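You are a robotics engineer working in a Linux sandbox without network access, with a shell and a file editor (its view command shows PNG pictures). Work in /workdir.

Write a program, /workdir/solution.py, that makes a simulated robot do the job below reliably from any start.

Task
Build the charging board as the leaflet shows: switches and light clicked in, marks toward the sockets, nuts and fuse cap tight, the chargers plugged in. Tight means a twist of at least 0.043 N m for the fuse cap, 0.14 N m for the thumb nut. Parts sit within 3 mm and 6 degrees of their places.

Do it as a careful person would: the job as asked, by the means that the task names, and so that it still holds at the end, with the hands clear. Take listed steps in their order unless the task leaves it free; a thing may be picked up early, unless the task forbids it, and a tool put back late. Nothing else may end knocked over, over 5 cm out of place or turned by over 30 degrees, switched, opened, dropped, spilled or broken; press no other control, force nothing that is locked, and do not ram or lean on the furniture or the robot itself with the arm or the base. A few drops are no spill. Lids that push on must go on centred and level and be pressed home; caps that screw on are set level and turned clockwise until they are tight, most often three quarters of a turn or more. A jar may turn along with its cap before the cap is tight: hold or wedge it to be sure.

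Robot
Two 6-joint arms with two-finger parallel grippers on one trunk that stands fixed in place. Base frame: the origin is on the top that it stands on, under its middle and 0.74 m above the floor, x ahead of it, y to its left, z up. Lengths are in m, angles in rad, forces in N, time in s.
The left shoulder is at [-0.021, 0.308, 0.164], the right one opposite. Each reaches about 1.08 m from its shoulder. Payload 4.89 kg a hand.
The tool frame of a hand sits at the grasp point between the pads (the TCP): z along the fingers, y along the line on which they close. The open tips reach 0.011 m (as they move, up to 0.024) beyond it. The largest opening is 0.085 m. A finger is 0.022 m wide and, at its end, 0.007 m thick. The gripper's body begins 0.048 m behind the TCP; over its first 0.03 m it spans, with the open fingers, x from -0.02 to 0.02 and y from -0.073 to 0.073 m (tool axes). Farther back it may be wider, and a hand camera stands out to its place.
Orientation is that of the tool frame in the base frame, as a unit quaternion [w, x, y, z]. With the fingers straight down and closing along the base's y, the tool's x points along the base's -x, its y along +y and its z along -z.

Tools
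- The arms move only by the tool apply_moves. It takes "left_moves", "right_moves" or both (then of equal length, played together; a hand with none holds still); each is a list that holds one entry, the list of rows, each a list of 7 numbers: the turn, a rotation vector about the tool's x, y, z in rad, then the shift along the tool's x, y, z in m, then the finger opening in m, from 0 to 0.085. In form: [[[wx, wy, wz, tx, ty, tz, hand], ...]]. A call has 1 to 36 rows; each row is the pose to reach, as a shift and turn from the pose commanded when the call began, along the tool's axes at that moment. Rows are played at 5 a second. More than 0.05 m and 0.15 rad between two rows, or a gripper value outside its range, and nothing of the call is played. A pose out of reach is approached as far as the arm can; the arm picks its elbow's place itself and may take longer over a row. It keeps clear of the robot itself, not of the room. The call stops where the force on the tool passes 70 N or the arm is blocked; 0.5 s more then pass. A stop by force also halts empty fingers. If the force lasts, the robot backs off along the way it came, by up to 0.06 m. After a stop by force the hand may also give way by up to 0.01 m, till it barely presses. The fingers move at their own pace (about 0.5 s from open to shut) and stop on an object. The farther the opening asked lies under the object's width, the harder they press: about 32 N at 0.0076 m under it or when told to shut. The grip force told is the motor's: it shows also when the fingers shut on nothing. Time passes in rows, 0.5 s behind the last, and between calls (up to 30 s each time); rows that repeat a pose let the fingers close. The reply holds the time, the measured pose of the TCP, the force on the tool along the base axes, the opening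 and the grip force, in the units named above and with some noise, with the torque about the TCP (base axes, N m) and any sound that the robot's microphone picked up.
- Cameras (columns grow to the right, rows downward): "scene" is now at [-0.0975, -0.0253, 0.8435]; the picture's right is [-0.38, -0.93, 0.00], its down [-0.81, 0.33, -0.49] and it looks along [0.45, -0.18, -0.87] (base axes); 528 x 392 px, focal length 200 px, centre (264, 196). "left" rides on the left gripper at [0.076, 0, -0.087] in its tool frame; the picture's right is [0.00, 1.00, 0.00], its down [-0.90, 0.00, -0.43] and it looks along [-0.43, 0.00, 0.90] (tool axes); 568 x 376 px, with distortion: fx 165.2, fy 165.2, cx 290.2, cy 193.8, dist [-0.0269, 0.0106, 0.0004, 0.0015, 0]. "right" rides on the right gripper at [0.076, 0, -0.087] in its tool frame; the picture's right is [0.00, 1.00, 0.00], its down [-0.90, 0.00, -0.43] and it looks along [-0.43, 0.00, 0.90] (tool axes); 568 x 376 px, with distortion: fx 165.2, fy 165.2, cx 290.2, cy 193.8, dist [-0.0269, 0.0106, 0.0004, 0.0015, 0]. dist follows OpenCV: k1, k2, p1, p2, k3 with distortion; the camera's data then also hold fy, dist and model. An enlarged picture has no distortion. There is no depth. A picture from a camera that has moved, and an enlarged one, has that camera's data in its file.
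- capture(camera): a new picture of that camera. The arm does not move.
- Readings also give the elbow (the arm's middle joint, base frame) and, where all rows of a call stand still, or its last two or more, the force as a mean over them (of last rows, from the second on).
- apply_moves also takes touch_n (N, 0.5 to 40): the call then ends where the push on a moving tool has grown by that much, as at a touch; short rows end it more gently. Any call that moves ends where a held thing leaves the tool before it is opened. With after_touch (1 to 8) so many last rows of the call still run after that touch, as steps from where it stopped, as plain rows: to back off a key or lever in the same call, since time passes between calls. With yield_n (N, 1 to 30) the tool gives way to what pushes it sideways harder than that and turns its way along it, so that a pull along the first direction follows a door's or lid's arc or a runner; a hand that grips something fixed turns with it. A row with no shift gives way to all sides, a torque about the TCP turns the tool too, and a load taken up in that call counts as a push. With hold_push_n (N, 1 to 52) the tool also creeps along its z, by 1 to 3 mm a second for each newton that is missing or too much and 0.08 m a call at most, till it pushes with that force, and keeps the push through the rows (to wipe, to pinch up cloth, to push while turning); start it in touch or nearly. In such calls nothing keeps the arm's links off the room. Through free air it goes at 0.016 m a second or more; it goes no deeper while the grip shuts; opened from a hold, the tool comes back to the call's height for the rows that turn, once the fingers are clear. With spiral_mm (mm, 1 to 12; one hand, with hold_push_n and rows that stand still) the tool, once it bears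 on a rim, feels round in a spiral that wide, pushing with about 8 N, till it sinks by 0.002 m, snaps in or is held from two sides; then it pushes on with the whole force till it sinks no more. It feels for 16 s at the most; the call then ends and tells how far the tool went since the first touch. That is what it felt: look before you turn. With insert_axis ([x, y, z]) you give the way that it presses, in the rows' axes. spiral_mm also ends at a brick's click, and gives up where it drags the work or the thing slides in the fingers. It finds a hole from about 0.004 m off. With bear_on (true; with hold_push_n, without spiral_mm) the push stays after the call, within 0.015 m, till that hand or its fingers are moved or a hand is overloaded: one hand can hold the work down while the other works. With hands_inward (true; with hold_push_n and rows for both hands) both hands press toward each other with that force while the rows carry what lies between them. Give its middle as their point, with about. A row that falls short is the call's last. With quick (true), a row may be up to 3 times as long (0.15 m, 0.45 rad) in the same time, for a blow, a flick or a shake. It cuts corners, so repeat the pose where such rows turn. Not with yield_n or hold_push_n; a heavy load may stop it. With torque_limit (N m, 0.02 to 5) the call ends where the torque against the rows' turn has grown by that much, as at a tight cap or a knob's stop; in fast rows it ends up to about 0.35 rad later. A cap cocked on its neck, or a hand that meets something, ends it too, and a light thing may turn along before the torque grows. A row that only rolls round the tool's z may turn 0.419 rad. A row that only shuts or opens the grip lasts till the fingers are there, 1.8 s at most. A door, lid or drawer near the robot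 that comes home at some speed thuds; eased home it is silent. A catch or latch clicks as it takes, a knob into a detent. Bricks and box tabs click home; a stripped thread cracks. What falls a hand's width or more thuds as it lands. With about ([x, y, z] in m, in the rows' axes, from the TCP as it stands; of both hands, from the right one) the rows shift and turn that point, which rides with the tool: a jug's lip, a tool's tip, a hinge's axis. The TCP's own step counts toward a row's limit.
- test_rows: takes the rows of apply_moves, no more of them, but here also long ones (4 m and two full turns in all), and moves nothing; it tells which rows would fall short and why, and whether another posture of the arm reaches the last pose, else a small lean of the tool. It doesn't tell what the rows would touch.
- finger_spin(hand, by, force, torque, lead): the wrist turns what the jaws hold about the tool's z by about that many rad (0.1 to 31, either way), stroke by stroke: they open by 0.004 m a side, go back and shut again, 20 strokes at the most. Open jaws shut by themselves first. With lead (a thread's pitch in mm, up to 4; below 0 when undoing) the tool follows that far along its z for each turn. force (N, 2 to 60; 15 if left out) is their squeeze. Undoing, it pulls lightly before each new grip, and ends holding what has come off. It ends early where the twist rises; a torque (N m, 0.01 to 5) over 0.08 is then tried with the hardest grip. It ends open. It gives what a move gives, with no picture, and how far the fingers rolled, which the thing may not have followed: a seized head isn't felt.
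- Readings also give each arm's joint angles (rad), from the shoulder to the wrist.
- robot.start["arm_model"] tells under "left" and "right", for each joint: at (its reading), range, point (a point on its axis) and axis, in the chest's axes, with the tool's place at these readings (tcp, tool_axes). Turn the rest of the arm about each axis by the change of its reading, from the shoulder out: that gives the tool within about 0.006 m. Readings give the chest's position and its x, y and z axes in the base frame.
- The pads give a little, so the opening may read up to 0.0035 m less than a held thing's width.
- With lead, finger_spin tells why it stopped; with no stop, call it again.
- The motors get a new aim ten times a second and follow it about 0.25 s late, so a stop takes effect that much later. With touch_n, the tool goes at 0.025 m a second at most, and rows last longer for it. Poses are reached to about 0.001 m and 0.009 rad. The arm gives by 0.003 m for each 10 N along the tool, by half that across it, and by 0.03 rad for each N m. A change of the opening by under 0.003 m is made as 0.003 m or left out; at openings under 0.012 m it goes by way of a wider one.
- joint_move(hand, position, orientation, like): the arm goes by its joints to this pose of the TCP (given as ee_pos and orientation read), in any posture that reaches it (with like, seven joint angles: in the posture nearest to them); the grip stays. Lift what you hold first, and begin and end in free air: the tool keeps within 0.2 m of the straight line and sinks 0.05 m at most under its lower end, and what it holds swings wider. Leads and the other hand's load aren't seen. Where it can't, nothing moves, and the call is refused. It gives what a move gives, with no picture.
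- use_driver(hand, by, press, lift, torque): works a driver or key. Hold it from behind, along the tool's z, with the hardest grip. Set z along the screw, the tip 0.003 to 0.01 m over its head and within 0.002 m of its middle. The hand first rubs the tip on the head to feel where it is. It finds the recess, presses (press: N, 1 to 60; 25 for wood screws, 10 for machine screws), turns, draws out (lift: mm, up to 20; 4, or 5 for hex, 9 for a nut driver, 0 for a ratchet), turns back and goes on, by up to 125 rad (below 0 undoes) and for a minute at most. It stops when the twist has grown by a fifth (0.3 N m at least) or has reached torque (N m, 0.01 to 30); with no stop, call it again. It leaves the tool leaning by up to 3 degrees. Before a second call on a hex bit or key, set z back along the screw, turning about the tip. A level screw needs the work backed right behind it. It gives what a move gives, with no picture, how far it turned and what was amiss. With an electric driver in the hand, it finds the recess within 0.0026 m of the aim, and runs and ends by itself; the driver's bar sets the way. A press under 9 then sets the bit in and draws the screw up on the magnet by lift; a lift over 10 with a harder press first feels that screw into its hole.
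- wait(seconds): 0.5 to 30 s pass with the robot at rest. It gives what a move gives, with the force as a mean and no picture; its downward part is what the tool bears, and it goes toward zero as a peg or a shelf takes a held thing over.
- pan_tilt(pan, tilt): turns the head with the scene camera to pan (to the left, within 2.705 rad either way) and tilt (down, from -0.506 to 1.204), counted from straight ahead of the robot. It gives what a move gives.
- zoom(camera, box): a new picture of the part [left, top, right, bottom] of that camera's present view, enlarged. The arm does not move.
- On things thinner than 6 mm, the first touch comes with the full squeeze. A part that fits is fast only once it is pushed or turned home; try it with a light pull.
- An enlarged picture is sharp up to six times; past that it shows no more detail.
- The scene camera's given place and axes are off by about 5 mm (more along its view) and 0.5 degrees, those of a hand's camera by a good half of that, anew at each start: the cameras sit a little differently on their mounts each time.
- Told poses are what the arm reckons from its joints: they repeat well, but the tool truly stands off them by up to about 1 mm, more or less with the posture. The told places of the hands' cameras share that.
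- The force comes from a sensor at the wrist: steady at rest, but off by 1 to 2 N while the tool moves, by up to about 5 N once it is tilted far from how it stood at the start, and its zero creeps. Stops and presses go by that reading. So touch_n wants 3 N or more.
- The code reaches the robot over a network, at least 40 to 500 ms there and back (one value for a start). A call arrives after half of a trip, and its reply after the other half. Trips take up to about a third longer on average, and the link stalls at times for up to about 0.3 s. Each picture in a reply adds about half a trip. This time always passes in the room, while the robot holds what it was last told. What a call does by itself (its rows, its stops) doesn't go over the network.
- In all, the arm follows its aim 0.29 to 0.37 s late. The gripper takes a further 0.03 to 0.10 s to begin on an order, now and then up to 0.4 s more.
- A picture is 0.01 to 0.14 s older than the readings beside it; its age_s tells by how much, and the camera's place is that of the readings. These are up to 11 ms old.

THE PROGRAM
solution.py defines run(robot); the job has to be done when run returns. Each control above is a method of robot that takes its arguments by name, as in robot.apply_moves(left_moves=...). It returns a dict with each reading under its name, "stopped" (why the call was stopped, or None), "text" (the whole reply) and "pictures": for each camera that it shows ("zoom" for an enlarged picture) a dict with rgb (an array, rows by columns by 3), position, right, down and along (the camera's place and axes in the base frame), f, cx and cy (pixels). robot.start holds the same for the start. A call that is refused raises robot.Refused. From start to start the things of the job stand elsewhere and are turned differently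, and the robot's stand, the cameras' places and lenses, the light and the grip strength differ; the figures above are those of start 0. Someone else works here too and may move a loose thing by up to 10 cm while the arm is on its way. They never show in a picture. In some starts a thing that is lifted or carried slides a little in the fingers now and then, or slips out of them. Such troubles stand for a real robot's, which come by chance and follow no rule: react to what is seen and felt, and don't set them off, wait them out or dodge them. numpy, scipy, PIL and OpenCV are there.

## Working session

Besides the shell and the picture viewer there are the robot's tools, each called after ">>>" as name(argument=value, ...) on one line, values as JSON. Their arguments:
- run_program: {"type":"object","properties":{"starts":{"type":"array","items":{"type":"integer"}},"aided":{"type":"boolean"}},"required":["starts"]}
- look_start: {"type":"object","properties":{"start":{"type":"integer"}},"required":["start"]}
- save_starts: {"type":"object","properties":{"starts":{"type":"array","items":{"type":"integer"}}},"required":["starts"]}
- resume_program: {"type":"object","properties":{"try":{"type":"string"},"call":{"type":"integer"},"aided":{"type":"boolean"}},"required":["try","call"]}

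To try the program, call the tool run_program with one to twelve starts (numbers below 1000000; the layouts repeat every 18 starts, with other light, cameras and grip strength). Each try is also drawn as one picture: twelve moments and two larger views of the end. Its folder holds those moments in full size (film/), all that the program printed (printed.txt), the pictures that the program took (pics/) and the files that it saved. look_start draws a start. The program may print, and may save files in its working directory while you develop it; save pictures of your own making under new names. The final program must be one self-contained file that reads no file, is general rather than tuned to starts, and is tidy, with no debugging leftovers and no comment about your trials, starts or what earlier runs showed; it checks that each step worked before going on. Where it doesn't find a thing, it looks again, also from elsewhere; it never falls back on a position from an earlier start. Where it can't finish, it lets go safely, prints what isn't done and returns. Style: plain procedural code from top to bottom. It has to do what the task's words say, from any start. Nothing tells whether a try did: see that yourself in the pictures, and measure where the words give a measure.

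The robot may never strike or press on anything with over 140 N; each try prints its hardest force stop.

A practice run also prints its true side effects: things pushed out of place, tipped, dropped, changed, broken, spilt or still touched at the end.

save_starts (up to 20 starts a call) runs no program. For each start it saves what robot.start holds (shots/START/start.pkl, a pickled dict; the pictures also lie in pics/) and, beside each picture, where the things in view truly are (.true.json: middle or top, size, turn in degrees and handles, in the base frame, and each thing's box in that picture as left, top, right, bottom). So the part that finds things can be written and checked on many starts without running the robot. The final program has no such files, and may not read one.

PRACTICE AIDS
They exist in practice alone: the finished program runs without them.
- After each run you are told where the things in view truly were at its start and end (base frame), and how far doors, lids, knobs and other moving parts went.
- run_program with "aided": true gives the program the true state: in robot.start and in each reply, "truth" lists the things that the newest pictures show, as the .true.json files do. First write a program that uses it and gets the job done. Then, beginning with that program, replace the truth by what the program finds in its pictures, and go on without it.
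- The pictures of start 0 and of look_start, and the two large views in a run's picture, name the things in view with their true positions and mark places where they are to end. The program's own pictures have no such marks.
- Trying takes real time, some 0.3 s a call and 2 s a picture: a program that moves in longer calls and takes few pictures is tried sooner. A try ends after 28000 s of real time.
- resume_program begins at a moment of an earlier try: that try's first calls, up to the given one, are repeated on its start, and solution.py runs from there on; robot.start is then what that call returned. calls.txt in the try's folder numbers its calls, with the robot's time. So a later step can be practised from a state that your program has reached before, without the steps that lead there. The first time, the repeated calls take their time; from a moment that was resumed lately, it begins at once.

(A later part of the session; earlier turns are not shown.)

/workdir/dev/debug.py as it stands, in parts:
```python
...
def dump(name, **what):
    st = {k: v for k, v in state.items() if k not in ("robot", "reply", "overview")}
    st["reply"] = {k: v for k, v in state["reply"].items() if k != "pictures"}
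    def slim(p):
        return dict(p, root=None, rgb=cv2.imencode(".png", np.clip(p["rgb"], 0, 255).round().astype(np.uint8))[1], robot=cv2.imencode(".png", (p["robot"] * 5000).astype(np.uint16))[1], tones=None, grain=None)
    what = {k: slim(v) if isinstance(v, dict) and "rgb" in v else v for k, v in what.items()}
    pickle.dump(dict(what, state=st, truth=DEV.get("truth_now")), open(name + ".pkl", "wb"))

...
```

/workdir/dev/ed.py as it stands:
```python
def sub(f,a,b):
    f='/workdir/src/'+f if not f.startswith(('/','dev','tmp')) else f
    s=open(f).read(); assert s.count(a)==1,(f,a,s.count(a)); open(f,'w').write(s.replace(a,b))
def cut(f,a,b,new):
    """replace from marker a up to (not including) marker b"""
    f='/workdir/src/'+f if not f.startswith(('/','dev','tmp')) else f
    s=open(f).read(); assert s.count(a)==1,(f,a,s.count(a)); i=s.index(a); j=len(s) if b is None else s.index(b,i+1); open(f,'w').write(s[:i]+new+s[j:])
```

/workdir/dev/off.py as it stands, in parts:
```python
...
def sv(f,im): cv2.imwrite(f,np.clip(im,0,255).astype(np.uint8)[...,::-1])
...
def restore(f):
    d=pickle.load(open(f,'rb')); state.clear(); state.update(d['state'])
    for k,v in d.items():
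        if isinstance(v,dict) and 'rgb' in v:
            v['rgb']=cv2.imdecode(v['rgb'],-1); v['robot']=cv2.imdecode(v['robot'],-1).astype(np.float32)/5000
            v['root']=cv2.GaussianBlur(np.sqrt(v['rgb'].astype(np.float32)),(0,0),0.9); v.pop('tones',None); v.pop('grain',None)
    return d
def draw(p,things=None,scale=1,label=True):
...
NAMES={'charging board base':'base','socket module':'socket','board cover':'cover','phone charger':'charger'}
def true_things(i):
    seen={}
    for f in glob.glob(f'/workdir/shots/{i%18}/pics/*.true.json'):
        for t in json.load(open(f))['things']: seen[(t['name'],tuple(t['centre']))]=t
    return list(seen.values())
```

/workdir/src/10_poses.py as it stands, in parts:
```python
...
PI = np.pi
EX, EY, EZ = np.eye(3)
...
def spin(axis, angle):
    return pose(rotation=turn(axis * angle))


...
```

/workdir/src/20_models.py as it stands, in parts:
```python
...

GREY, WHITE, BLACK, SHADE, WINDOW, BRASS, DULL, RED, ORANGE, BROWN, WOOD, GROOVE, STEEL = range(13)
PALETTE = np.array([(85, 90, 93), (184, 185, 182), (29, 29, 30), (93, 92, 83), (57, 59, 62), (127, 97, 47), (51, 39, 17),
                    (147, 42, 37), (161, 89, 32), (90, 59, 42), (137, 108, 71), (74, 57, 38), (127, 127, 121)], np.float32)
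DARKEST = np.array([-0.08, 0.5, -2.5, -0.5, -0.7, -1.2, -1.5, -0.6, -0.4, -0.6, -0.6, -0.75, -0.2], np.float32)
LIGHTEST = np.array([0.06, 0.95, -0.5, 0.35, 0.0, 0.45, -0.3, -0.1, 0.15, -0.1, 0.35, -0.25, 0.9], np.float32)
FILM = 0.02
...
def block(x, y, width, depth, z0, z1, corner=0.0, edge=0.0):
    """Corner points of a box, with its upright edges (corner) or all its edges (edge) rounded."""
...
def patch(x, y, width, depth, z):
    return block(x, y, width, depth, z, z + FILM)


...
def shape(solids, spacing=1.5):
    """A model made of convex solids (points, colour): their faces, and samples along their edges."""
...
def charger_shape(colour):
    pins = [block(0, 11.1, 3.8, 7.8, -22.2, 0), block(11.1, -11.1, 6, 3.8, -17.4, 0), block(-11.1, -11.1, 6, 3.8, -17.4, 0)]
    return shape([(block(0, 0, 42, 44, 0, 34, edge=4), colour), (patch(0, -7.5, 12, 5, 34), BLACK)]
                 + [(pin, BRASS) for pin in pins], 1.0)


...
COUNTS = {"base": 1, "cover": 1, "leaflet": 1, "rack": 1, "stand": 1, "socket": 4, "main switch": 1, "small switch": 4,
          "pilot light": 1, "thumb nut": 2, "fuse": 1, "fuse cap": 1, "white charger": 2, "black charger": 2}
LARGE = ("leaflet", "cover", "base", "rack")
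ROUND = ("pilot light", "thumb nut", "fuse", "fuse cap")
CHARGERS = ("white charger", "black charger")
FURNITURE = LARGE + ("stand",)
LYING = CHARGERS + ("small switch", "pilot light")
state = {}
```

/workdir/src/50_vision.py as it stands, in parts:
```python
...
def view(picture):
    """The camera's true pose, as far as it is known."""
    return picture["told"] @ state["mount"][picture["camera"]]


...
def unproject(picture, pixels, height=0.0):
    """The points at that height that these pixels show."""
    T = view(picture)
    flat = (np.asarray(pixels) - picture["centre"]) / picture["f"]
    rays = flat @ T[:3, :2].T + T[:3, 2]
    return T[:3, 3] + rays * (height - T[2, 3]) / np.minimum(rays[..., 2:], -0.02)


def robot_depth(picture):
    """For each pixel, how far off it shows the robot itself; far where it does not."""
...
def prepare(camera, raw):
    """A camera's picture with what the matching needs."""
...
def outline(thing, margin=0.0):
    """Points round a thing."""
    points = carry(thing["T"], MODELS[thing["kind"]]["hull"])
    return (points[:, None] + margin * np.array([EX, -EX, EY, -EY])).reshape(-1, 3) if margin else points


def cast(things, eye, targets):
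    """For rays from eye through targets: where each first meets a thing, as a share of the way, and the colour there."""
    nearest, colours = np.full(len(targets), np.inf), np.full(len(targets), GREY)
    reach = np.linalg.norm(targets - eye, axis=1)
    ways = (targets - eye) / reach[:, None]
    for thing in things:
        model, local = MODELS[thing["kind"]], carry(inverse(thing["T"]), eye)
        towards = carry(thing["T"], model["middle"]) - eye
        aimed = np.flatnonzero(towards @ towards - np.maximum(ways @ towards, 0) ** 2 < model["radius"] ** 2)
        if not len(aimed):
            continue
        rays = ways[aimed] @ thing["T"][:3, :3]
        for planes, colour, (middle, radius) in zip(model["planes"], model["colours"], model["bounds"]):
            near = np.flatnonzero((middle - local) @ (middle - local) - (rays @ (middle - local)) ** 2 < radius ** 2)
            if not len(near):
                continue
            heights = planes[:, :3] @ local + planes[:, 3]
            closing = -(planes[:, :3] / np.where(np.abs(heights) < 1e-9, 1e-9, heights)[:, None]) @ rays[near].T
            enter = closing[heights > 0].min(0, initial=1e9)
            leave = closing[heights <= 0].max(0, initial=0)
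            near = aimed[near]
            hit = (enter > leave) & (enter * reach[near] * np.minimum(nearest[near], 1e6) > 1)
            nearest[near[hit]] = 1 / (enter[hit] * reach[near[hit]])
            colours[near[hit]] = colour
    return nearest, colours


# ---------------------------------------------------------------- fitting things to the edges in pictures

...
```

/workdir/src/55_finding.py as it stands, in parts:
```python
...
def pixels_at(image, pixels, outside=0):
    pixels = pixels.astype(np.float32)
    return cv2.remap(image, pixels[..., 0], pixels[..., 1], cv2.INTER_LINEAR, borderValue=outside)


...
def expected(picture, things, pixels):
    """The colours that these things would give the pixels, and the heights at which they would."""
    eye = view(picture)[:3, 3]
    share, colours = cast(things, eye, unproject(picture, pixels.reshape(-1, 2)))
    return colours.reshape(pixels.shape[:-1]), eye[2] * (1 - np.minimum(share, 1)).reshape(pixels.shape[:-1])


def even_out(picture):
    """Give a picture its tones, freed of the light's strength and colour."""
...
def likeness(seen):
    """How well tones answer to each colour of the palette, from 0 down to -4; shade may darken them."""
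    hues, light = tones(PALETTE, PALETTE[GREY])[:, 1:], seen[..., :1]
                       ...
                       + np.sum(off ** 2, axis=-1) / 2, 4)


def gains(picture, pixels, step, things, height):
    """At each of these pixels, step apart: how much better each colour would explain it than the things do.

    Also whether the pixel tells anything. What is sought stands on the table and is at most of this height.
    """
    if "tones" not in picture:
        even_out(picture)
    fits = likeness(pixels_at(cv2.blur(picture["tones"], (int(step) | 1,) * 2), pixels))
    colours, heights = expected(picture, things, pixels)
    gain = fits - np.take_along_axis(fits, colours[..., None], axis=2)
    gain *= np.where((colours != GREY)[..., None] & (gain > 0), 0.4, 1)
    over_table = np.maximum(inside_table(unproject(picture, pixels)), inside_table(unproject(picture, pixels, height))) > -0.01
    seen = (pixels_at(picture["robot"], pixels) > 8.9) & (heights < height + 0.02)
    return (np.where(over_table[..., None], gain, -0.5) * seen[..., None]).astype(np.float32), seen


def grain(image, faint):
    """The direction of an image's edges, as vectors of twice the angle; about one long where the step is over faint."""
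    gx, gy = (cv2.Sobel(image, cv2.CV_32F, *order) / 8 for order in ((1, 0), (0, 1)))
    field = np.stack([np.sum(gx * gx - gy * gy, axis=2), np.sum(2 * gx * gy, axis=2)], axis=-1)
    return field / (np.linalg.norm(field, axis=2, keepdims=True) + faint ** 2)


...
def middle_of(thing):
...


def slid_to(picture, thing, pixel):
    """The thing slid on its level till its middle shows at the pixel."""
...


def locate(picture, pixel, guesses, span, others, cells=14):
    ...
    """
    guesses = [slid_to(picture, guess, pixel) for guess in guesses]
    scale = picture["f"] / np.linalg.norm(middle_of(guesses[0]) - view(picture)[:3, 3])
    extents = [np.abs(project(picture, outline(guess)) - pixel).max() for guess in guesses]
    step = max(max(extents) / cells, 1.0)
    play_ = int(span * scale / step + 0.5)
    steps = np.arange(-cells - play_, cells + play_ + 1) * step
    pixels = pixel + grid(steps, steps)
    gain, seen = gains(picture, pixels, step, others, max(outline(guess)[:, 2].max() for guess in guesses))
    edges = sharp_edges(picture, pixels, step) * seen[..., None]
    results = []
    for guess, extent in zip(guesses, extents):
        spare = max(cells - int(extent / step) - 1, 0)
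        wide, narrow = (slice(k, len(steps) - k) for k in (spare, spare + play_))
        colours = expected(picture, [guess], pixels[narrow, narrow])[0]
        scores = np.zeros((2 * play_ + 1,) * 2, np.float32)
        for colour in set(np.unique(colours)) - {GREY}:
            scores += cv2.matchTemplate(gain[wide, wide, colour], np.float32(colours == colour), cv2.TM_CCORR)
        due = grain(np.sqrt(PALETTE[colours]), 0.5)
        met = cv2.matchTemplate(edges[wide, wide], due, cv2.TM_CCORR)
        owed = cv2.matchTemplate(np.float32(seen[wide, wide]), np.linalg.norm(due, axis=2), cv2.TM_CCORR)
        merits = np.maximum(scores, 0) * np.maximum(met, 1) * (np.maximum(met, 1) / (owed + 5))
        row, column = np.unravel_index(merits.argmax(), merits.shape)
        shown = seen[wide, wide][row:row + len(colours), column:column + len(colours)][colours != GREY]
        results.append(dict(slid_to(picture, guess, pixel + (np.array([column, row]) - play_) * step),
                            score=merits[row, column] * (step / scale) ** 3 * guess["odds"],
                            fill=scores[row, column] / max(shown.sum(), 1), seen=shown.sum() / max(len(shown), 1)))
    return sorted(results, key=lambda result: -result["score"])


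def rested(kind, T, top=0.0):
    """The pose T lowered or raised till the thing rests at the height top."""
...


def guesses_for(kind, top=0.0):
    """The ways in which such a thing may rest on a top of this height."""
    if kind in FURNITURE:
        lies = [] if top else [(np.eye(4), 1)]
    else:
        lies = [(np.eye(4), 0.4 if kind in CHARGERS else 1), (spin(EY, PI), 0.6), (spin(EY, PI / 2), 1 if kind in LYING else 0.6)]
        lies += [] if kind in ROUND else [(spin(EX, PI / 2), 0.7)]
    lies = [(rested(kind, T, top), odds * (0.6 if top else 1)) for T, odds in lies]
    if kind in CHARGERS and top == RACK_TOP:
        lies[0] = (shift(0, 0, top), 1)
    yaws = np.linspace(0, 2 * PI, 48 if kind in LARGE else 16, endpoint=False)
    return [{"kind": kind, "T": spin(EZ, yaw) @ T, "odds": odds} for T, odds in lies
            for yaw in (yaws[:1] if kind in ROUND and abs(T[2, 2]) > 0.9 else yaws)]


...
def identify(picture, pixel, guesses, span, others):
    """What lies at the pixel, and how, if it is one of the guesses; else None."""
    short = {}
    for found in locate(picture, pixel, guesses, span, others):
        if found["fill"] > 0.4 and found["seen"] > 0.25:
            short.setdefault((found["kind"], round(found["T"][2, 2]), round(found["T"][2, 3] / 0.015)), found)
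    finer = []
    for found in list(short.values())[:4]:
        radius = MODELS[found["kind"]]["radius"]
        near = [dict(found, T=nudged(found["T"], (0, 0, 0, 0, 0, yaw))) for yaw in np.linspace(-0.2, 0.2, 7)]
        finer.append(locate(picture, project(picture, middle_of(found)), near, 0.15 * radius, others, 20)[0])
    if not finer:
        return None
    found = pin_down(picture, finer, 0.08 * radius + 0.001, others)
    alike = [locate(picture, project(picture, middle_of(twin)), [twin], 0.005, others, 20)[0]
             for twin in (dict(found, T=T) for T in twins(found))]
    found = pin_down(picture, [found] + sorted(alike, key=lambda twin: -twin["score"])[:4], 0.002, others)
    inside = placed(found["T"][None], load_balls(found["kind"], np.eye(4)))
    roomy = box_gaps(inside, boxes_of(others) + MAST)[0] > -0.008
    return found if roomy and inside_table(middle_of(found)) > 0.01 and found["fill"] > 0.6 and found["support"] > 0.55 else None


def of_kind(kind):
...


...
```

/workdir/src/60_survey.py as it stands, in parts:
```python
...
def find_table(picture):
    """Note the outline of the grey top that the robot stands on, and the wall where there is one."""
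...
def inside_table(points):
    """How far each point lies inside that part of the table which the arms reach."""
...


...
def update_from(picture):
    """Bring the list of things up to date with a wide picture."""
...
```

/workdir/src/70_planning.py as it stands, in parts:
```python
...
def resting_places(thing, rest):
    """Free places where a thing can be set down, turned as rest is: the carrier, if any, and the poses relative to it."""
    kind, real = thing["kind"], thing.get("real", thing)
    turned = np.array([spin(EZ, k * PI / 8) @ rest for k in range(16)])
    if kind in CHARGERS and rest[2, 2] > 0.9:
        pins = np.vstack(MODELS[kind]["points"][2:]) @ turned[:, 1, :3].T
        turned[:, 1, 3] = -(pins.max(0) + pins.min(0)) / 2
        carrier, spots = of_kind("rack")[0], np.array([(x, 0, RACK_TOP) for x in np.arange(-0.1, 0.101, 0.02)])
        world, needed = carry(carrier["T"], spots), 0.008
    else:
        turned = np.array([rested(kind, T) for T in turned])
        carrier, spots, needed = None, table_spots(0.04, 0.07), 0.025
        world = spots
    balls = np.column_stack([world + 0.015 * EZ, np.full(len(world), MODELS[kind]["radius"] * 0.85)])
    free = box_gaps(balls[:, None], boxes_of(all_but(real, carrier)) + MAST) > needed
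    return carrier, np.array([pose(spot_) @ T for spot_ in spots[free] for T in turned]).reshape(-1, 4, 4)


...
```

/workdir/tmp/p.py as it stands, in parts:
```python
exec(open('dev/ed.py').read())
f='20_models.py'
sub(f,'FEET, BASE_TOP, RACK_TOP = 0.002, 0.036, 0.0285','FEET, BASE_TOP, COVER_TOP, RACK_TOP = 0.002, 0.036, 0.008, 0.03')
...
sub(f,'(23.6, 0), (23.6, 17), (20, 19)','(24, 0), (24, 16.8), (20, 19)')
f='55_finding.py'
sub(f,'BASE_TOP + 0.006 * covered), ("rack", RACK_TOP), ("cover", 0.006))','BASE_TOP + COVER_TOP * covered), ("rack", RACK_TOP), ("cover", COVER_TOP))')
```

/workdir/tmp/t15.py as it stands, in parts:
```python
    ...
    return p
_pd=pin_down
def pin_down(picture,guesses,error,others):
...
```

View /workdir/tmp/a.png

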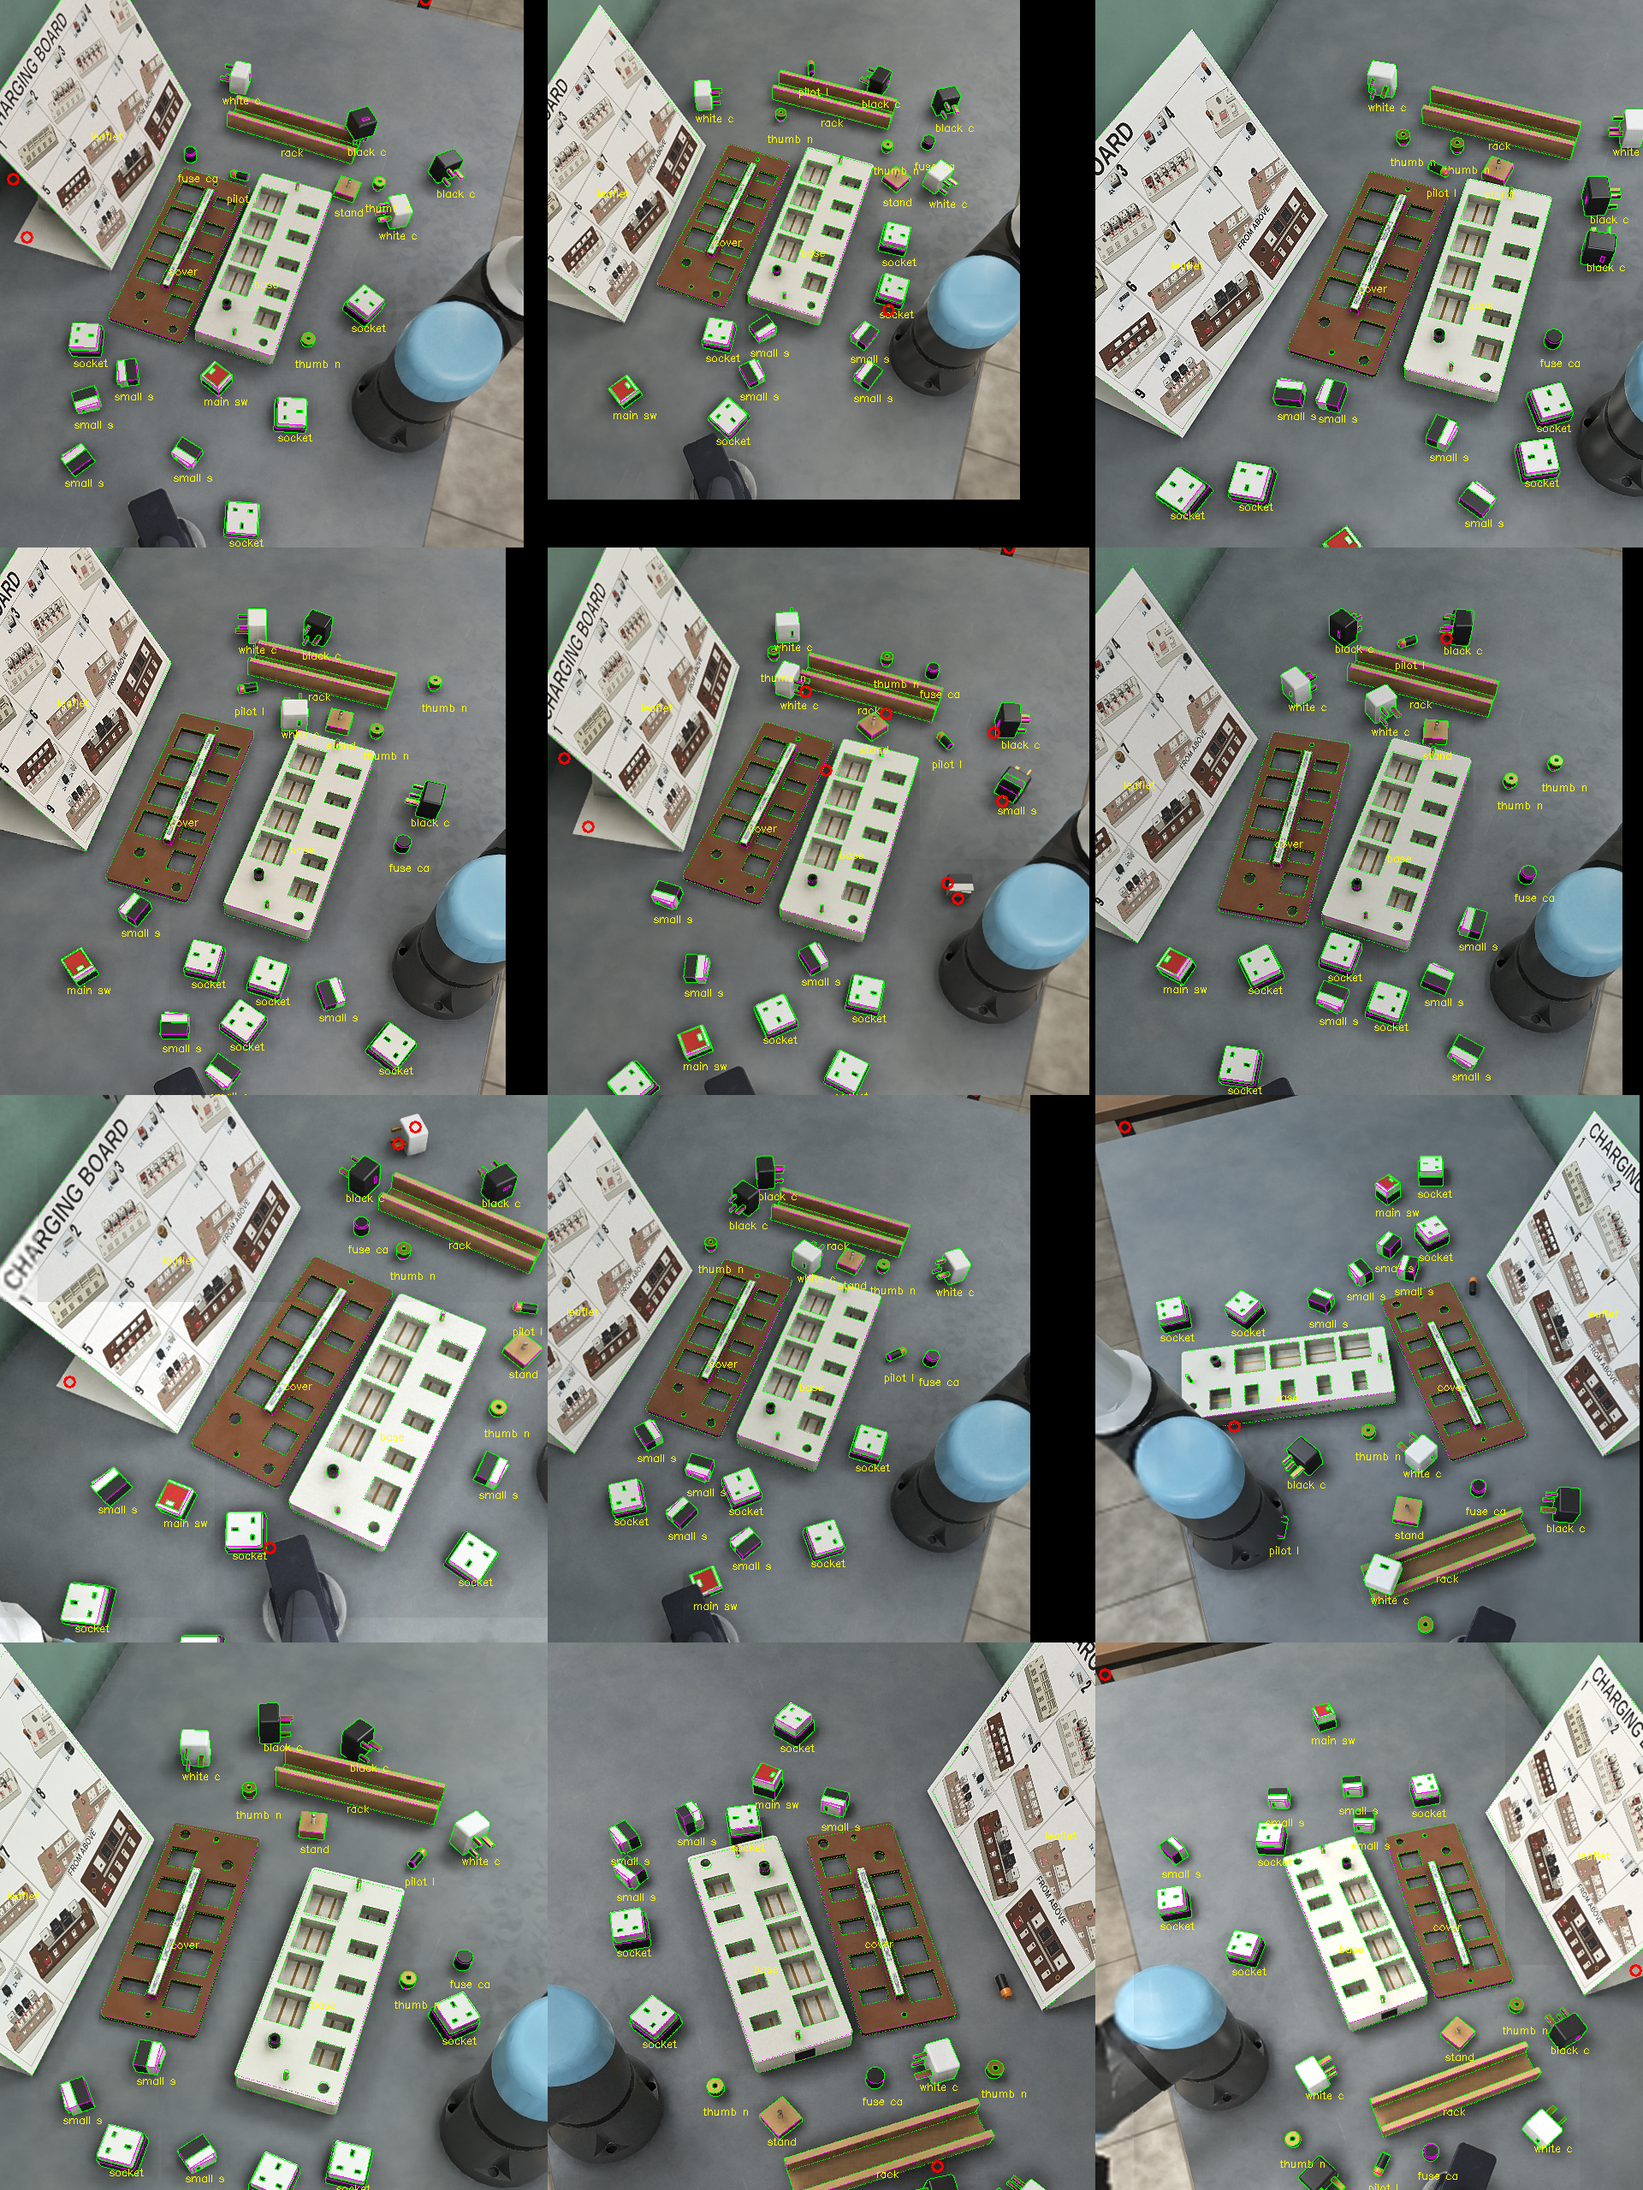

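```bash
cd /workdir && sed -i 's/^_pd=pin_down/last=[]\n_pd=pin_down/; s/^    print(.    pin./    if r["kind"] not in LARGE: print('"'"'    pin'"'"'/; s/round(g\[.score.\]\*1e4,1),round(g\[.fill.\],2)/"%.1f %.2f"%(g["score"]*1e4,g["fill"])/' tmp/t15.py && time python tmp/t15.py
```

```text
010_start0 [ 0.2995 -0.6491  0.02  ] inside 0.09932516081672971 [0.0]
    pin [('black c', [0, 1, 0], '1.0 1.46'), ('small s', [0, 0, -1], '0.7 1.87'), ('small s', [-1, 0, 0], '0.7 1.23'), ('black c', [0, 0, -1], '0.4 0.74')] -> black charger [0.    1.    0.    0.022] sc 1.0 fill 1.40 sup 0.51
    pin [('black c', [0, 1, 0], '1.0 1.40'), ('black c', [0, 1, 0], '0.8 1.37'), ('black c', [1, 0, 0], '0.6 1.28'), ('black c', [-1, 0, 0], '0.4 1.48'), ('black c', [0, -1, 0], '0.4 1.34')] -> black charger [0.    1.    0.    0.022] sc 0.9 fill 1.37 sup 0.48
  => None
017_start24 [ 0.3267 -0.6213  0.02  ] inside 0.13110680283142284 [0.0]
    pin [('small s', [-1, 0, 0], '6.7 2.24'), ('black c', [-1, 0, 0], '5.4 2.05'), ('small s', [0, 0, -1], '4.2 2.46'), ('black c', [0, 0, -1], '2.0 0.94')] -> small switch [-1.     0.     0.     0.011] sc 6.0 fill 2.25 sup 0.60
    pin [('small s', [-1, 0, 0], '6.0 2.25'), ('small s', [-1, 0, 0], '6.4 2.29'), ('small s', [1, 0, 0], '6.3 2.28')] -> small switch [-1.     0.     0.     0.011] sc 6.1 fill 2.25 sup 0.61
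  => small switch
017_start30 [ 0.7025 -0.3874  0.02  ] inside 0.3066934745787472 [0.0]
    pin [('white c', [-1, 0, 0], '7.1 2.02'), ('small s', [0, 0, 1], '3.4 2.18'), ('small s', [0, 1, 0], '1.0 1.65'), ('white c', [0, 0, -1], '0.9 1.21')] -> white charger [-1.     0.     0.     0.021] sc 7.7 fill 1.99 sup 0.44
    pin [('white c', [-1, 0, 0], '7.7 1.99'), ('white c', [-1, 0, 0], '7.3 2.02'), ('white c', [0, 1, 0], '5.8 1.98'), ('white c', [1, 0, 0], '4.7 2.00'), ('white c', [0, -1, 0], '3.8 1.89')] -> white charger [1.    0.    0.    0.021] sc 6.7 fill 2.08 sup 0.47
  => None
010_start5 [ 0.5693 -0.7149  0.02  ] inside 0.2296566384921084 [0.0, 0.03]
    pin [('black c', [-1, 0, 0], '8.0 1.21'), ('black c', [0, 0, 1], '5.9 1.06'), ('black c', [-1, 0, 0], '3.6 1.06'), ('black c', [0, 0, 1], '2.5 1.13')] -> black charger [-1.     0.     0.     0.021] sc 9.2 fill 1.19 sup 0.75
    pin [('black c', [-1, 0, 0], '9.2 1.19'), ('black c', [-1, 0, 0], '8.4 1.23'), ('black c', [1, 0, 0], '8.3 1.23'), ('black c', [0, 1, 0], '7.3 1.15'), ('black c', [0, -1, 0], '6.8 1.11')] -> black charger [-1.     0.     0.     0.021] sc 9.2 fill 1.19 sup 0.75
  => black charger
010_start7 [ 0.6264 -0.6193  0.02  ] inside 0.33334544757106876 [0.0, 0.03]
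    pin [('black c', [0, 0, 1], '6.7 1.19'), ('black c', [-1, 0, 0], '7.3 1.16'), ('black c', [-1, 0, 0], '3.5 1.01'), ('black c', [0, 0, 1], '2.9 1.24')] -> black charger [0.   0.   1.   0.03] sc 6.9 fill 1.15 sup 0.84
    pin [('black c', [0, 0, 1], '6.9 1.15'), ('black c', [0, 0, 1], '6.4 1.14'), ('black c', [0, 0, 1], '6.3 1.13'), ('black c', [0, 0, 1], '5.7 1.12'), ('black c', [0, 0, 1], '5.7 1.12')] -> black charger [0.   0.   1.   0.03] sc 6.9 fill 1.15 sup 0.83
  => black charger
017_start19 [ 0.5863 -0.6559  0.02  ] inside 0.29372471815010426 [0.0, 0.03]
    pin [('black c', [0, 0, 1], '10.9 1.69'), ('black c', [0, 0, 1], '4.6 1.74'), ('black c', [-1, 0, 0], '4.8 1.32'), ('black c', [-1, 0, 0], '2.6 1.27')] -> black charger [0.   0.   1.   0.03] sc 13.6 fill 1.71 sup 0.94
    pin [('black c', [0, 0, 1], '13.6 1.71'), ('black c', [0, 0, 1], '12.0 1.69'), ('black c', [0, 0, 1], '11.4 1.65'), ('black c', [0, 0, 1], '9.9 1.62'), ('black c', [0, 0, 1], '9.6 1.64')] -> black charger [0.   0.   1.   0.03] sc 13.5 fill 1.69 sup 0.94
  => black charger
real	0m20.876s
user	0m23.409s
sys	0m2.156s
```

View /workdir/tmp/a.png

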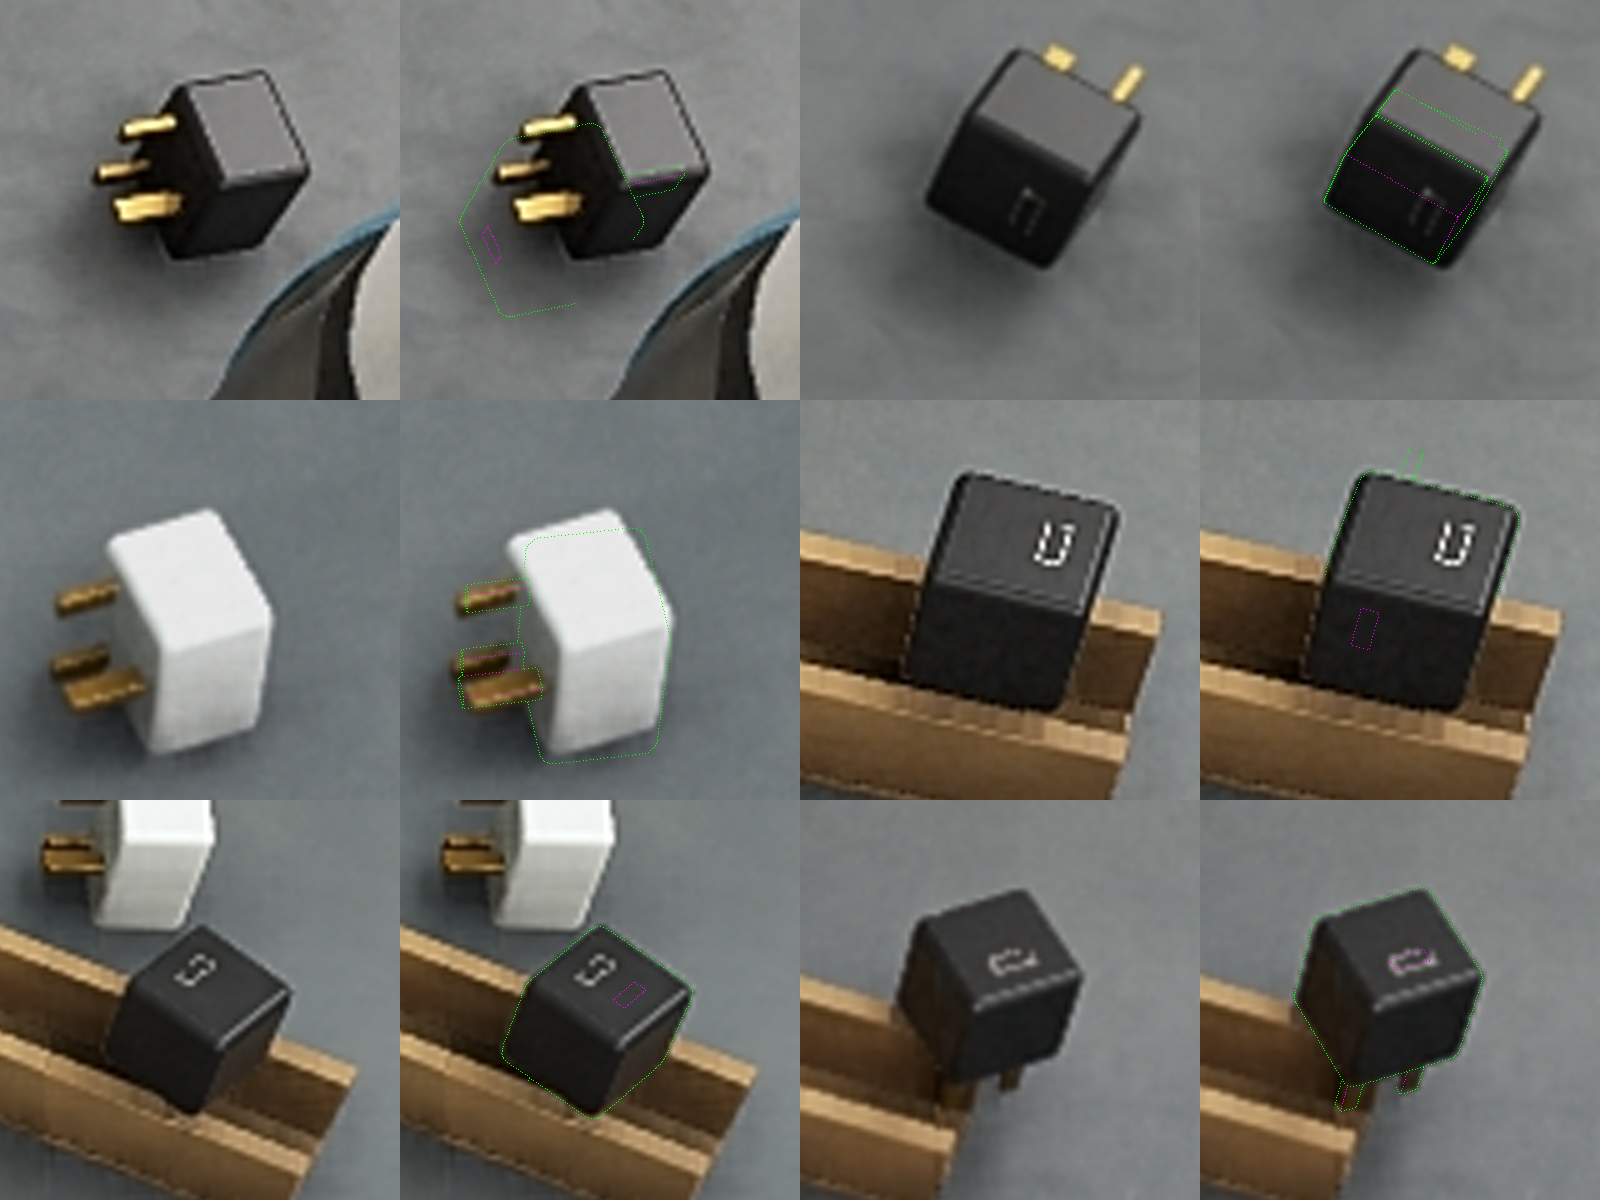

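```bash
cd /workdir && cat > tmp/p1.py <<'EOF'
exec(open('/workdir/dev/ed.py').read())
sub('20_models.py','GROOVE, STEEL = range(13)','GROOVE, STEEL, GLOSS = range(14)')
sub('20_models.py','(127, 127, 121)], np.float32)','(127, 127, 121), (40, 40, 41)], np.float32)')
sub('20_models.py','-0.75, -0.2], np.float32)','-0.75, -0.2, -2.5], np.float32)')
sub('20_models.py','-0.25, 0.9], np.float32)','-0.25, 0.9, 0.15], np.float32)')
sub('20_models.py','''    return shape([(block(0, 0, 42, 44, 0, 34, edge=4), colour), (patch(0, -7.5, 12, 5, 34), BLACK)]
                 + [(pin, BRASS) for pin in pins], 1.0)''','''    port = [(patch(0, -7.5, 13.6, 6.6, 34), STEEL), (patch(0, -7.5, 11.6, 4.6, 34 + FILM), BLACK)]
    return shape([(block(0, 0, 42, 44, 0, 34, edge=4), colour)] + port + [(pin, BRASS) for pin in pins], 1.0)''')
sub('70_planning.py','["points"][2:]','["points"][-3:]')
sub('50_vision.py','''            colours[near[hit]] = colour
''','''            colours[near[hit]] = colour
            if colour == BLACK and hit.any():
                faces = planes[heights > 0][closing[heights > 0][:, hit].argmin(0), :3]
                colours[near[hit][faces @ thing["T"][2, :3] > 0.95]] = GLOSS
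''')
cut('55_finding.py','def gains(','def grain(','''def gains(picture, pixels, step, things, height):
    """At each of these pixels, step apart: how much better each colour would explain it than the things do.

    Also the height at which the things show there, which is infinite where the robot hides the view.
    What is sought is at most of this height.
    """
    if "tones" not in picture:
        even_out(picture)
    fits = likeness(pixels_at(cv2.blur(picture["tones"], (int(step) | 1,) * 2), pixels))
    colours, heights = expected(picture, things, pixels)
    gain = fits - np.take_along_axis(fits, colours[..., None], axis=2)
    gain *= np.where((colours != GREY)[..., None] & (gain > 0), 0.4, 1)
    over_table = np.maximum(inside_table(unproject(picture, pixels)), inside_table(unproject(picture, pixels, height))) > -0.01
    heights[pixels_at(picture["robot"], pixels) < 8.9] = np.inf
    return (np.where(over_table[..., None], gain, -0.5) * (heights < height + 0.02)[..., None]).astype(np.float32), heights


''')
sub('55_finding.py','''    gain, seen = gains(picture, pixels, step, others, max(outline(guess)[:, 2].max() for guess in guesses))
''','''    top = max(outline(guess)[:, 2].max() for guess in guesses)
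    gain, fronts = gains(picture, pixels, step, others, top)
    seen = fronts < top + 0.02
''')
sub('55_finding.py','''        colours = expected(picture, [guess], pixels[narrow, narrow])[0]
''','''        colours, heights = expected(picture, [guess], pixels[narrow, narrow])
''')
cut('55_finding.py','        merits = np.maximum(scores, 0)','    return sorted(results','''        sharpness = np.maximum(met, 1) ** 2 / (owed + 5)
        row, column = np.unravel_index((np.maximum(scores, 0) * sharpness).argmax(), scores.shape)
        window = np.s_[spare + row:spare + row + len(colours), spare + column:spare + column + len(colours)]
        shown = (colours != GREY) & (heights > fronts[window] - 0.004)
        total = np.take_along_axis(gain[window], colours[..., None], axis=2)[shown].sum()
        results.append(dict(slid_to(picture, guess, pixel + (np.array([column, row]) - play_) * step),
                            score=max(total, 0) * sharpness[row, column] * (step / scale) ** 3 * guess["odds"],
                            fill=total / max(shown.sum(), 1), seen=shown.sum() / max(np.sum(colours != GREY), 1)))
''')
cut('55_finding.py','''    if kind in FURNITURE:
        lies''','''    lies = [(rested(''','''    if kind in FURNITURE:
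        lies = [] if top else [(np.eye(4), 1)]
    elif kind in CHARGERS:
        lies = [(spin(EX, 0.2), 0.4), (spin(EY, PI), 0.6), (spin(EY, -PI / 2), 1), (spin(EY, PI / 2), 0.8), (spin(EX, PI / 2), 0.7), (spin(EX, -PI / 2), 0.7)]
    else:
        lies = [(np.eye(4), 1), (spin(EY, PI), 0.6), (spin(EY, -PI / 2), 1 if kind in LYING else 0.6)]
        lies += [] if kind in ROUND else [(spin(EX, PI / 2), 0.7)]
''')
sub('55_finding.py','''found["fill"] > 0.6 and found["support"] > 0.55 else None''','''found["fill"] > 0.6 and found["support"] > 0.85 - 0.3 * found["seen"] else None''')
EOF
python tmp/p1.py && python tmp/t15.py 2>&1 | cut -c1-250
```

```text
010_start0 [ 0.2995 -0.6491  0.02  ] inside 0.09932516081672971 [0.0]
    pin [('black c', [1, 0, 0], '12.6 1.89'), ('black c', [0, 0, 1], '0.5 1.31'), ('small s', [1, 0, 0], '0.6 1.23'), ('black c', [0, 0, -1], '0.7 1.16')] -> black charger [1.    0.    0.    0.021] sc 15.3 fill 1.81 sup 0.84
    pin [('black c', [1, 0, 0], '15.3 1.81'), ('black c', [1, 0, 0], '13.3 1.85'), ('black c', [0, -1, 0], '5.0 1.61'), ('black c', [-1, 0, 0], '3.4 1.48'), ('black c', [0, 1, 0], '3.1 1.30')] -> black charger [1.    0.    0.    0.021] sc 15.3 fill 1
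  => black charger
017_start24 [ 0.3267 -0.6213  0.02  ] inside 0.13110680283142284 [0.0]
    pin [('black c', [1, 0, 0], '19.2 2.19'), ('small s', [1, 0, 0], '5.5 2.25'), ('black c', [0, 0, -1], '4.0 1.86'), ('black c', [0, 0, 1], '4.9 2.08')] -> black charger [1.    0.    0.    0.021] sc 22.6 fill 2.16 sup 0.88
    pin [('black c', [1, 0, 0], '22.6 2.16'), ('black c', [1, 0, 0], '19.2 2.16'), ('black c', [0, -1, 0], '15.2 2.16'), ('black c', [0, 1, 0], '13.5 2.07'), ('black c', [-1, 0, 0], '13.1 2.11')] -> black charger [1.    0.    0.    0.021] sc 22.4 fil
  => black charger
017_start30 [ 0.7025 -0.3874  0.02  ] inside 0.3066934745787472 [0.0]
    pin [('white c', [1, 0, 0], '17.4 2.33'), ('small s', [0, 0, 1], '3.4 2.18'), ('small s', [1, 0, 0], '1.4 1.38'), ('white c', [0, 0, -1], '0.9 1.21')] -> white charger [1.    0.    0.    0.021] sc 21.7 fill 2.37 sup 0.86
    pin [('white c', [1, 0, 0], '21.7 2.37'), ('white c', [1, 0, 0], '19.7 2.36'), ('white c', [0, -1, 0], '10.8 2.23'), ('white c', [0, 1, 0], '7.5 1.86'), ('white c', [-1, 0, 0], '5.6 1.76')] -> white charger [1.    0.    0.    0.021] sc 21.7 fill 
  => white charger
010_start5 [ 0.5693 -0.7149  0.02  ] inside 0.2296566384921084 [0.0, 0.03]
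    pin [('black c', [0, 0, 1], '6.9 1.26'), ('black c', [1, 0, 0], '7.0 1.33'), ('black c', [1, 0, 0], '3.3 1.16'), ('black c', [0, 0, 1], '3.2 1.35')] -> black charger [0.   0.   1.   0.03] sc 8.7 fill 1.40 sup 0.85
    pin [('black c', [0, 0, 1], '8.7 1.40'), ('black c', [0, 0, 1], '8.7 1.42'), ('black c', [0, 0, 1], '8.4 1.42'), ('black c', [0, 0, 1], '8.1 1.39'), ('black c', [0, 0, 1], '7.8 1.40')] -> black charger [0.   0.   1.   0.03] sc 9.3 fill 1.40 sup 0
  => black charger
010_start7 [ 0.6264 -0.6193  0.02  ] inside 0.33334544757106876 [0.0, 0.03]
    pin [('black c', [0, 0, 1], '8.1 1.33'), ('black c', [1, 0, 0], '7.0 1.34'), ('black c', [1, 0, 0], '3.2 1.17'), ('black c', [0, 0, 1], '3.1 1.39')] -> black charger [0.   0.   1.   0.03] sc 8.3 fill 1.31 sup 0.77
    pin [('black c', [0, 0, 1], '8.3 1.31'), ('black c', [0, 0, 1], '8.0 1.29'), ('black c', [0, 0, 1], '7.9 1.28'), ('black c', [0, 0, 1], '7.7 1.30'), ('black c', [0, 0, 1], '7.6 1.29')] -> black charger [0.   0.   1.   0.03] sc 8.4 fill 1.31 sup 0
  => black charger
017_start19 [ 0.5863 -0.6559  0.02  ] inside 0.29372471815010426 [0.0, 0.03]
    pin [('black c', [0, 0, 1], '13.3 1.83'), ('black c', [0, 0, 1], '5.5 1.87'), ('black c', [1, 0, 0], '4.0 1.77'), ('black c', [0, 0, -1], '2.9 1.39')] -> black charger [0.   0.   1.   0.03] sc 15.5 fill 1.85 sup 0.91
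    pin [('black c', [0, 0, 1], '15.5 1.85'), ('black c', [0, 0, 1], '14.8 1.85'), ('black c', [0, 0, 1], '12.1 1.76'), ('black c', [0, 0, 1], '11.5 1.78'), ('black c', [0, 0, 1], '10.1 1.77')] -> black charger [0.   0.   1.   0.03] sc 15.4 fill 1.84
  => black charger
```

```bash
cd /workdir && mkdir -p tmp/st && cat > tmp/t3.py <<'EOF'
exec(open('/workdir/dev/off.py').read())
cv2.setNumThreads(1)
_id=identify
def identify(picture,pixel,guesses,span,others):
    r=_id(picture,pixel,guesses,span,others)
    if r is None: rej.append(pixel)
    return r
for f in sys.argv[1:]:
    d=restore(f); p=d["picture"]; rej=[]; p["robot"]=robot_depth(p); n=int(f.split('_start')[1].split('/')[0])%18
    if not isinstance(state['table'],tuple):
        raw=dict(rgb=cv2.resize(p['rgb'],None,fx=1/3,fy=1/3,interpolation=cv2.INTER_AREA),f=p['f']/3,cx=(p['centre'][0]+.5)/3,cy=(p['centre'][1]+.5)/3,position=p['told'][:3,3],right=p['told'][:3,0],down=p['told'][:3,1],along=p['told'][:3,2]); find_table(prepare('scene',raw))
    t=time.time(); update_from(p)
    print(n,'%.1f'%(time.time()-t),'rej',len(rej),'missing',{k:COUNTS[k]-len(of_kind(k)) for k in COUNTS if len(of_kind(k))<COUNTS[k]},flush=True)
    pickle.dump(dict(state),open(f'/workdir/tmp/st/{n}.pkl','wb'))
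    tr=true_things(n)+(d.get('truth') or [])
    for t in state['things']:
        if t['kind']=='fuse': continue
        c=[x for x in tr if NAMES.get(x['name'],x['name']) in t['kind'] and (t['kind'] not in CHARGERS or np.linalg.norm(x['centre']-middle_of(t))<0.05) and x['name']!='fuse']
        x=min(c,key=lambda x:np.linalg.norm(x['centre']-middle_of(t))) if c else None
        R=t['T'][:3,:3]; yaw=np.degrees(np.arctan2(R[1,0],R[0,0]) if abs(R[2,2])>.9 else np.arctan2(-R[1,2],-R[0,2]))
        odd=(t['support']<0.7 and t['kind'] not in LARGE) or t['fill']<1.2 or (x is not None and (np.linalg.norm(middle_of(t)-x['centre'])>0.025 or abs(np.degrees(np.arccos(R[2,2]))-x['tilt'])>5 or (x['tilt']==0 and t['kind'] not in ROUND and abs((yaw-x['yaw']+180)%360-180)>5))) or (x is None and t['kind'] in CHARGERS and R[2,0]<.9) or (t['kind']=='small switch' and R[2,0]<.9)
        if odd or len(sys.argv)<3: print('  %-14s'%t['kind'],middle_of(t),'up',R[2].round().astype(int),'score %.1f fill %.2f seen %.2f sup %.2f'%(t['score']*1e4,t['fill'],t['seen'],t['support']), '' if x is None else 'err %s dyaw %.0f tilt %s'%(((middle_of(t)-x['centre'])*1e3).round(),(yaw-x['yaw']+180)%360-180,x['tilt']))
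    im=draw(p)
    for q in rej: cv2.circle(im,(int(q[0]),int(q[1])),6,(255,0,0),2)
    sv(f'/workdir/tmp/st/{n}.jpg',im)
EOF
export OMP_NUM_THREADS=1 OPENBLAS_NUM_THREADS=1
(python tmp/t3.py runs/010_start{0,5,7,8,9,11}/overview.pkl runs/017_start{19,20,21}/overview.pkl > tmp/b1.txt 2>&1 &) ; (python tmp/t3.py runs/017_start{22,24,28,30,31,32,33,34,35}/overview.pkl > tmp/b2.txt 2>&1 &); ls runs/016_start5 runs/015_start9 | head -80; grep -h -E "finger_spin|spiral|hold_push" runs/015_*/log.txt | cut -c1-900 | head -12
```

```text
runs/015_start9:
0013_survey.jpg
0013_survey.pkl
0025_adjust.jpg
0025_bundle.pkl
0028_inspect.jpg
0028_inspect.pkl
0032_sight.jpg
0032_sight.pkl
0035_sight.jpg
0035_sight.pkl
0037_sight.jpg
0037_sight.pkl
0044_done.jpg
0044_done.pkl
0052_inspect.jpg
0052_inspect.pkl
0056_sight.jpg
0056_sight.pkl
0059_sight.jpg
0059_sight.pkl
0075_bundle.pkl
0080_inspect.jpg
0080_inspect.pkl
0085_inspect.jpg
0085_inspect.pkl
calls.txt
cp_10.pkl
cp_11.pkl
cp_13.pkl
cp_14.pkl
cp_37_over.pkl
film
film.png
log.txt
move_37.pkl
pics
printed.txt
solution.py

runs/016_start5:
0013_survey.jpg
0013_survey.pkl
0025_adjust.jpg
0025_bundle.pkl
0028_thumbnut.pkl
0031_thumbnut.pkl
0034_thumbnut.pkl
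0037_thumbnut.pkl
0040_thumbnut.pkl
0043_fusecap.pkl
0046_fusecap.pkl
0049_fusecap.pkl
0052_fusecap.pkl
0055_fusecap.pkl
0058_stand.pkl
0061_stand.pkl
0064_stand.pkl
0067_stand.pkl
0070_stand.pkl
0073_rack.pkl
0076_rack.pkl
0079_rack.pkl
0082_rack.pkl
0085_rack.pkl
0088_cover.pkl
0091_cover.pkl
0094_cover.pkl
0097_cover.pkl
0100_cover.pkl
calls.txt
film
film.png
log.txt
pics
printed.txt
solution.py
[77] t=163.8 real=297 apply_moves {'left_moves': 10, 'hold_push_n': 25} p=[ 0.1505 -0.1933  0.0631] F=[0.4, 3.6, 21.4] M=[0.08, -0.03, 0.01] o=0.014 g=16.4  heard: snap
[65] t=149.3 real=528 apply_moves {'right_moves': 10, 'hold_push_n': 30} p=[ 0.3461 -0.2776  0.0767] F=[-4.1, -1.9, 28.8] M=[-0.05, 0.21, 0.01] o=0.0439 g=27.9  
[95] t=200.3 real=639 apply_moves {'right_moves': 5, 'hold_push_n': 8, 'spiral_mm': 3} p=[ 0.3875 -0.3202  0.0607] F=[0.5, 0.4, 1.3] M=[-0.08, 0.08, -0.01] o=0.0439 g=27.9 STOP stopped in row 5 (right hand): it sank and bears again, or is held from two sides; the commanded pose is now the measured one the right tool went since the first touch: [-0.0009, -0.0001, 0.0001] | stopped in row 5 (right hand): it sank and bears again, or is held from two sides; the commanded pose is now the measured one
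[96] t=203.1 real=646 apply_moves {'right_moves': 10, 'hold_push_n': 8} p=[ 0.3878 -0.3202  0.0606] F=[-1.5, 0.7, 9.4] M=[-0.07, 0.18, -0.02] o=0.0439 g=27.1  
[39] t=85.4 real=163 apply_moves {'right_moves': 5, 'hold_push_n': 8, 'spiral_mm': 3} p=[0.375  0.3388 0.0783] F=[0.3, -0.1, -2.0] M=[0.02, 0.04, 0.02] o=0.012 g=25.2 STOP stopped in row 5 (right hand): it sank and bears again, or is held from two sides; the commanded pose is now the measured one the right tool went since the first touch: [-0.0023, 0.0018, -0.0077] | stopped in row 5 (right hand): it sank and bears again, or is held from two sides; the commanded pose is now the measured one
[40] t=88.4 real=169 apply_moves {'right_moves': 10, 'hold_push_n': 8} p=[0.3751 0.3391 0.0782] F=[-0.8, -1.2, 4.8] M=[-0.03, -0.05, -0.01] o=0.012 g=25.1  
```

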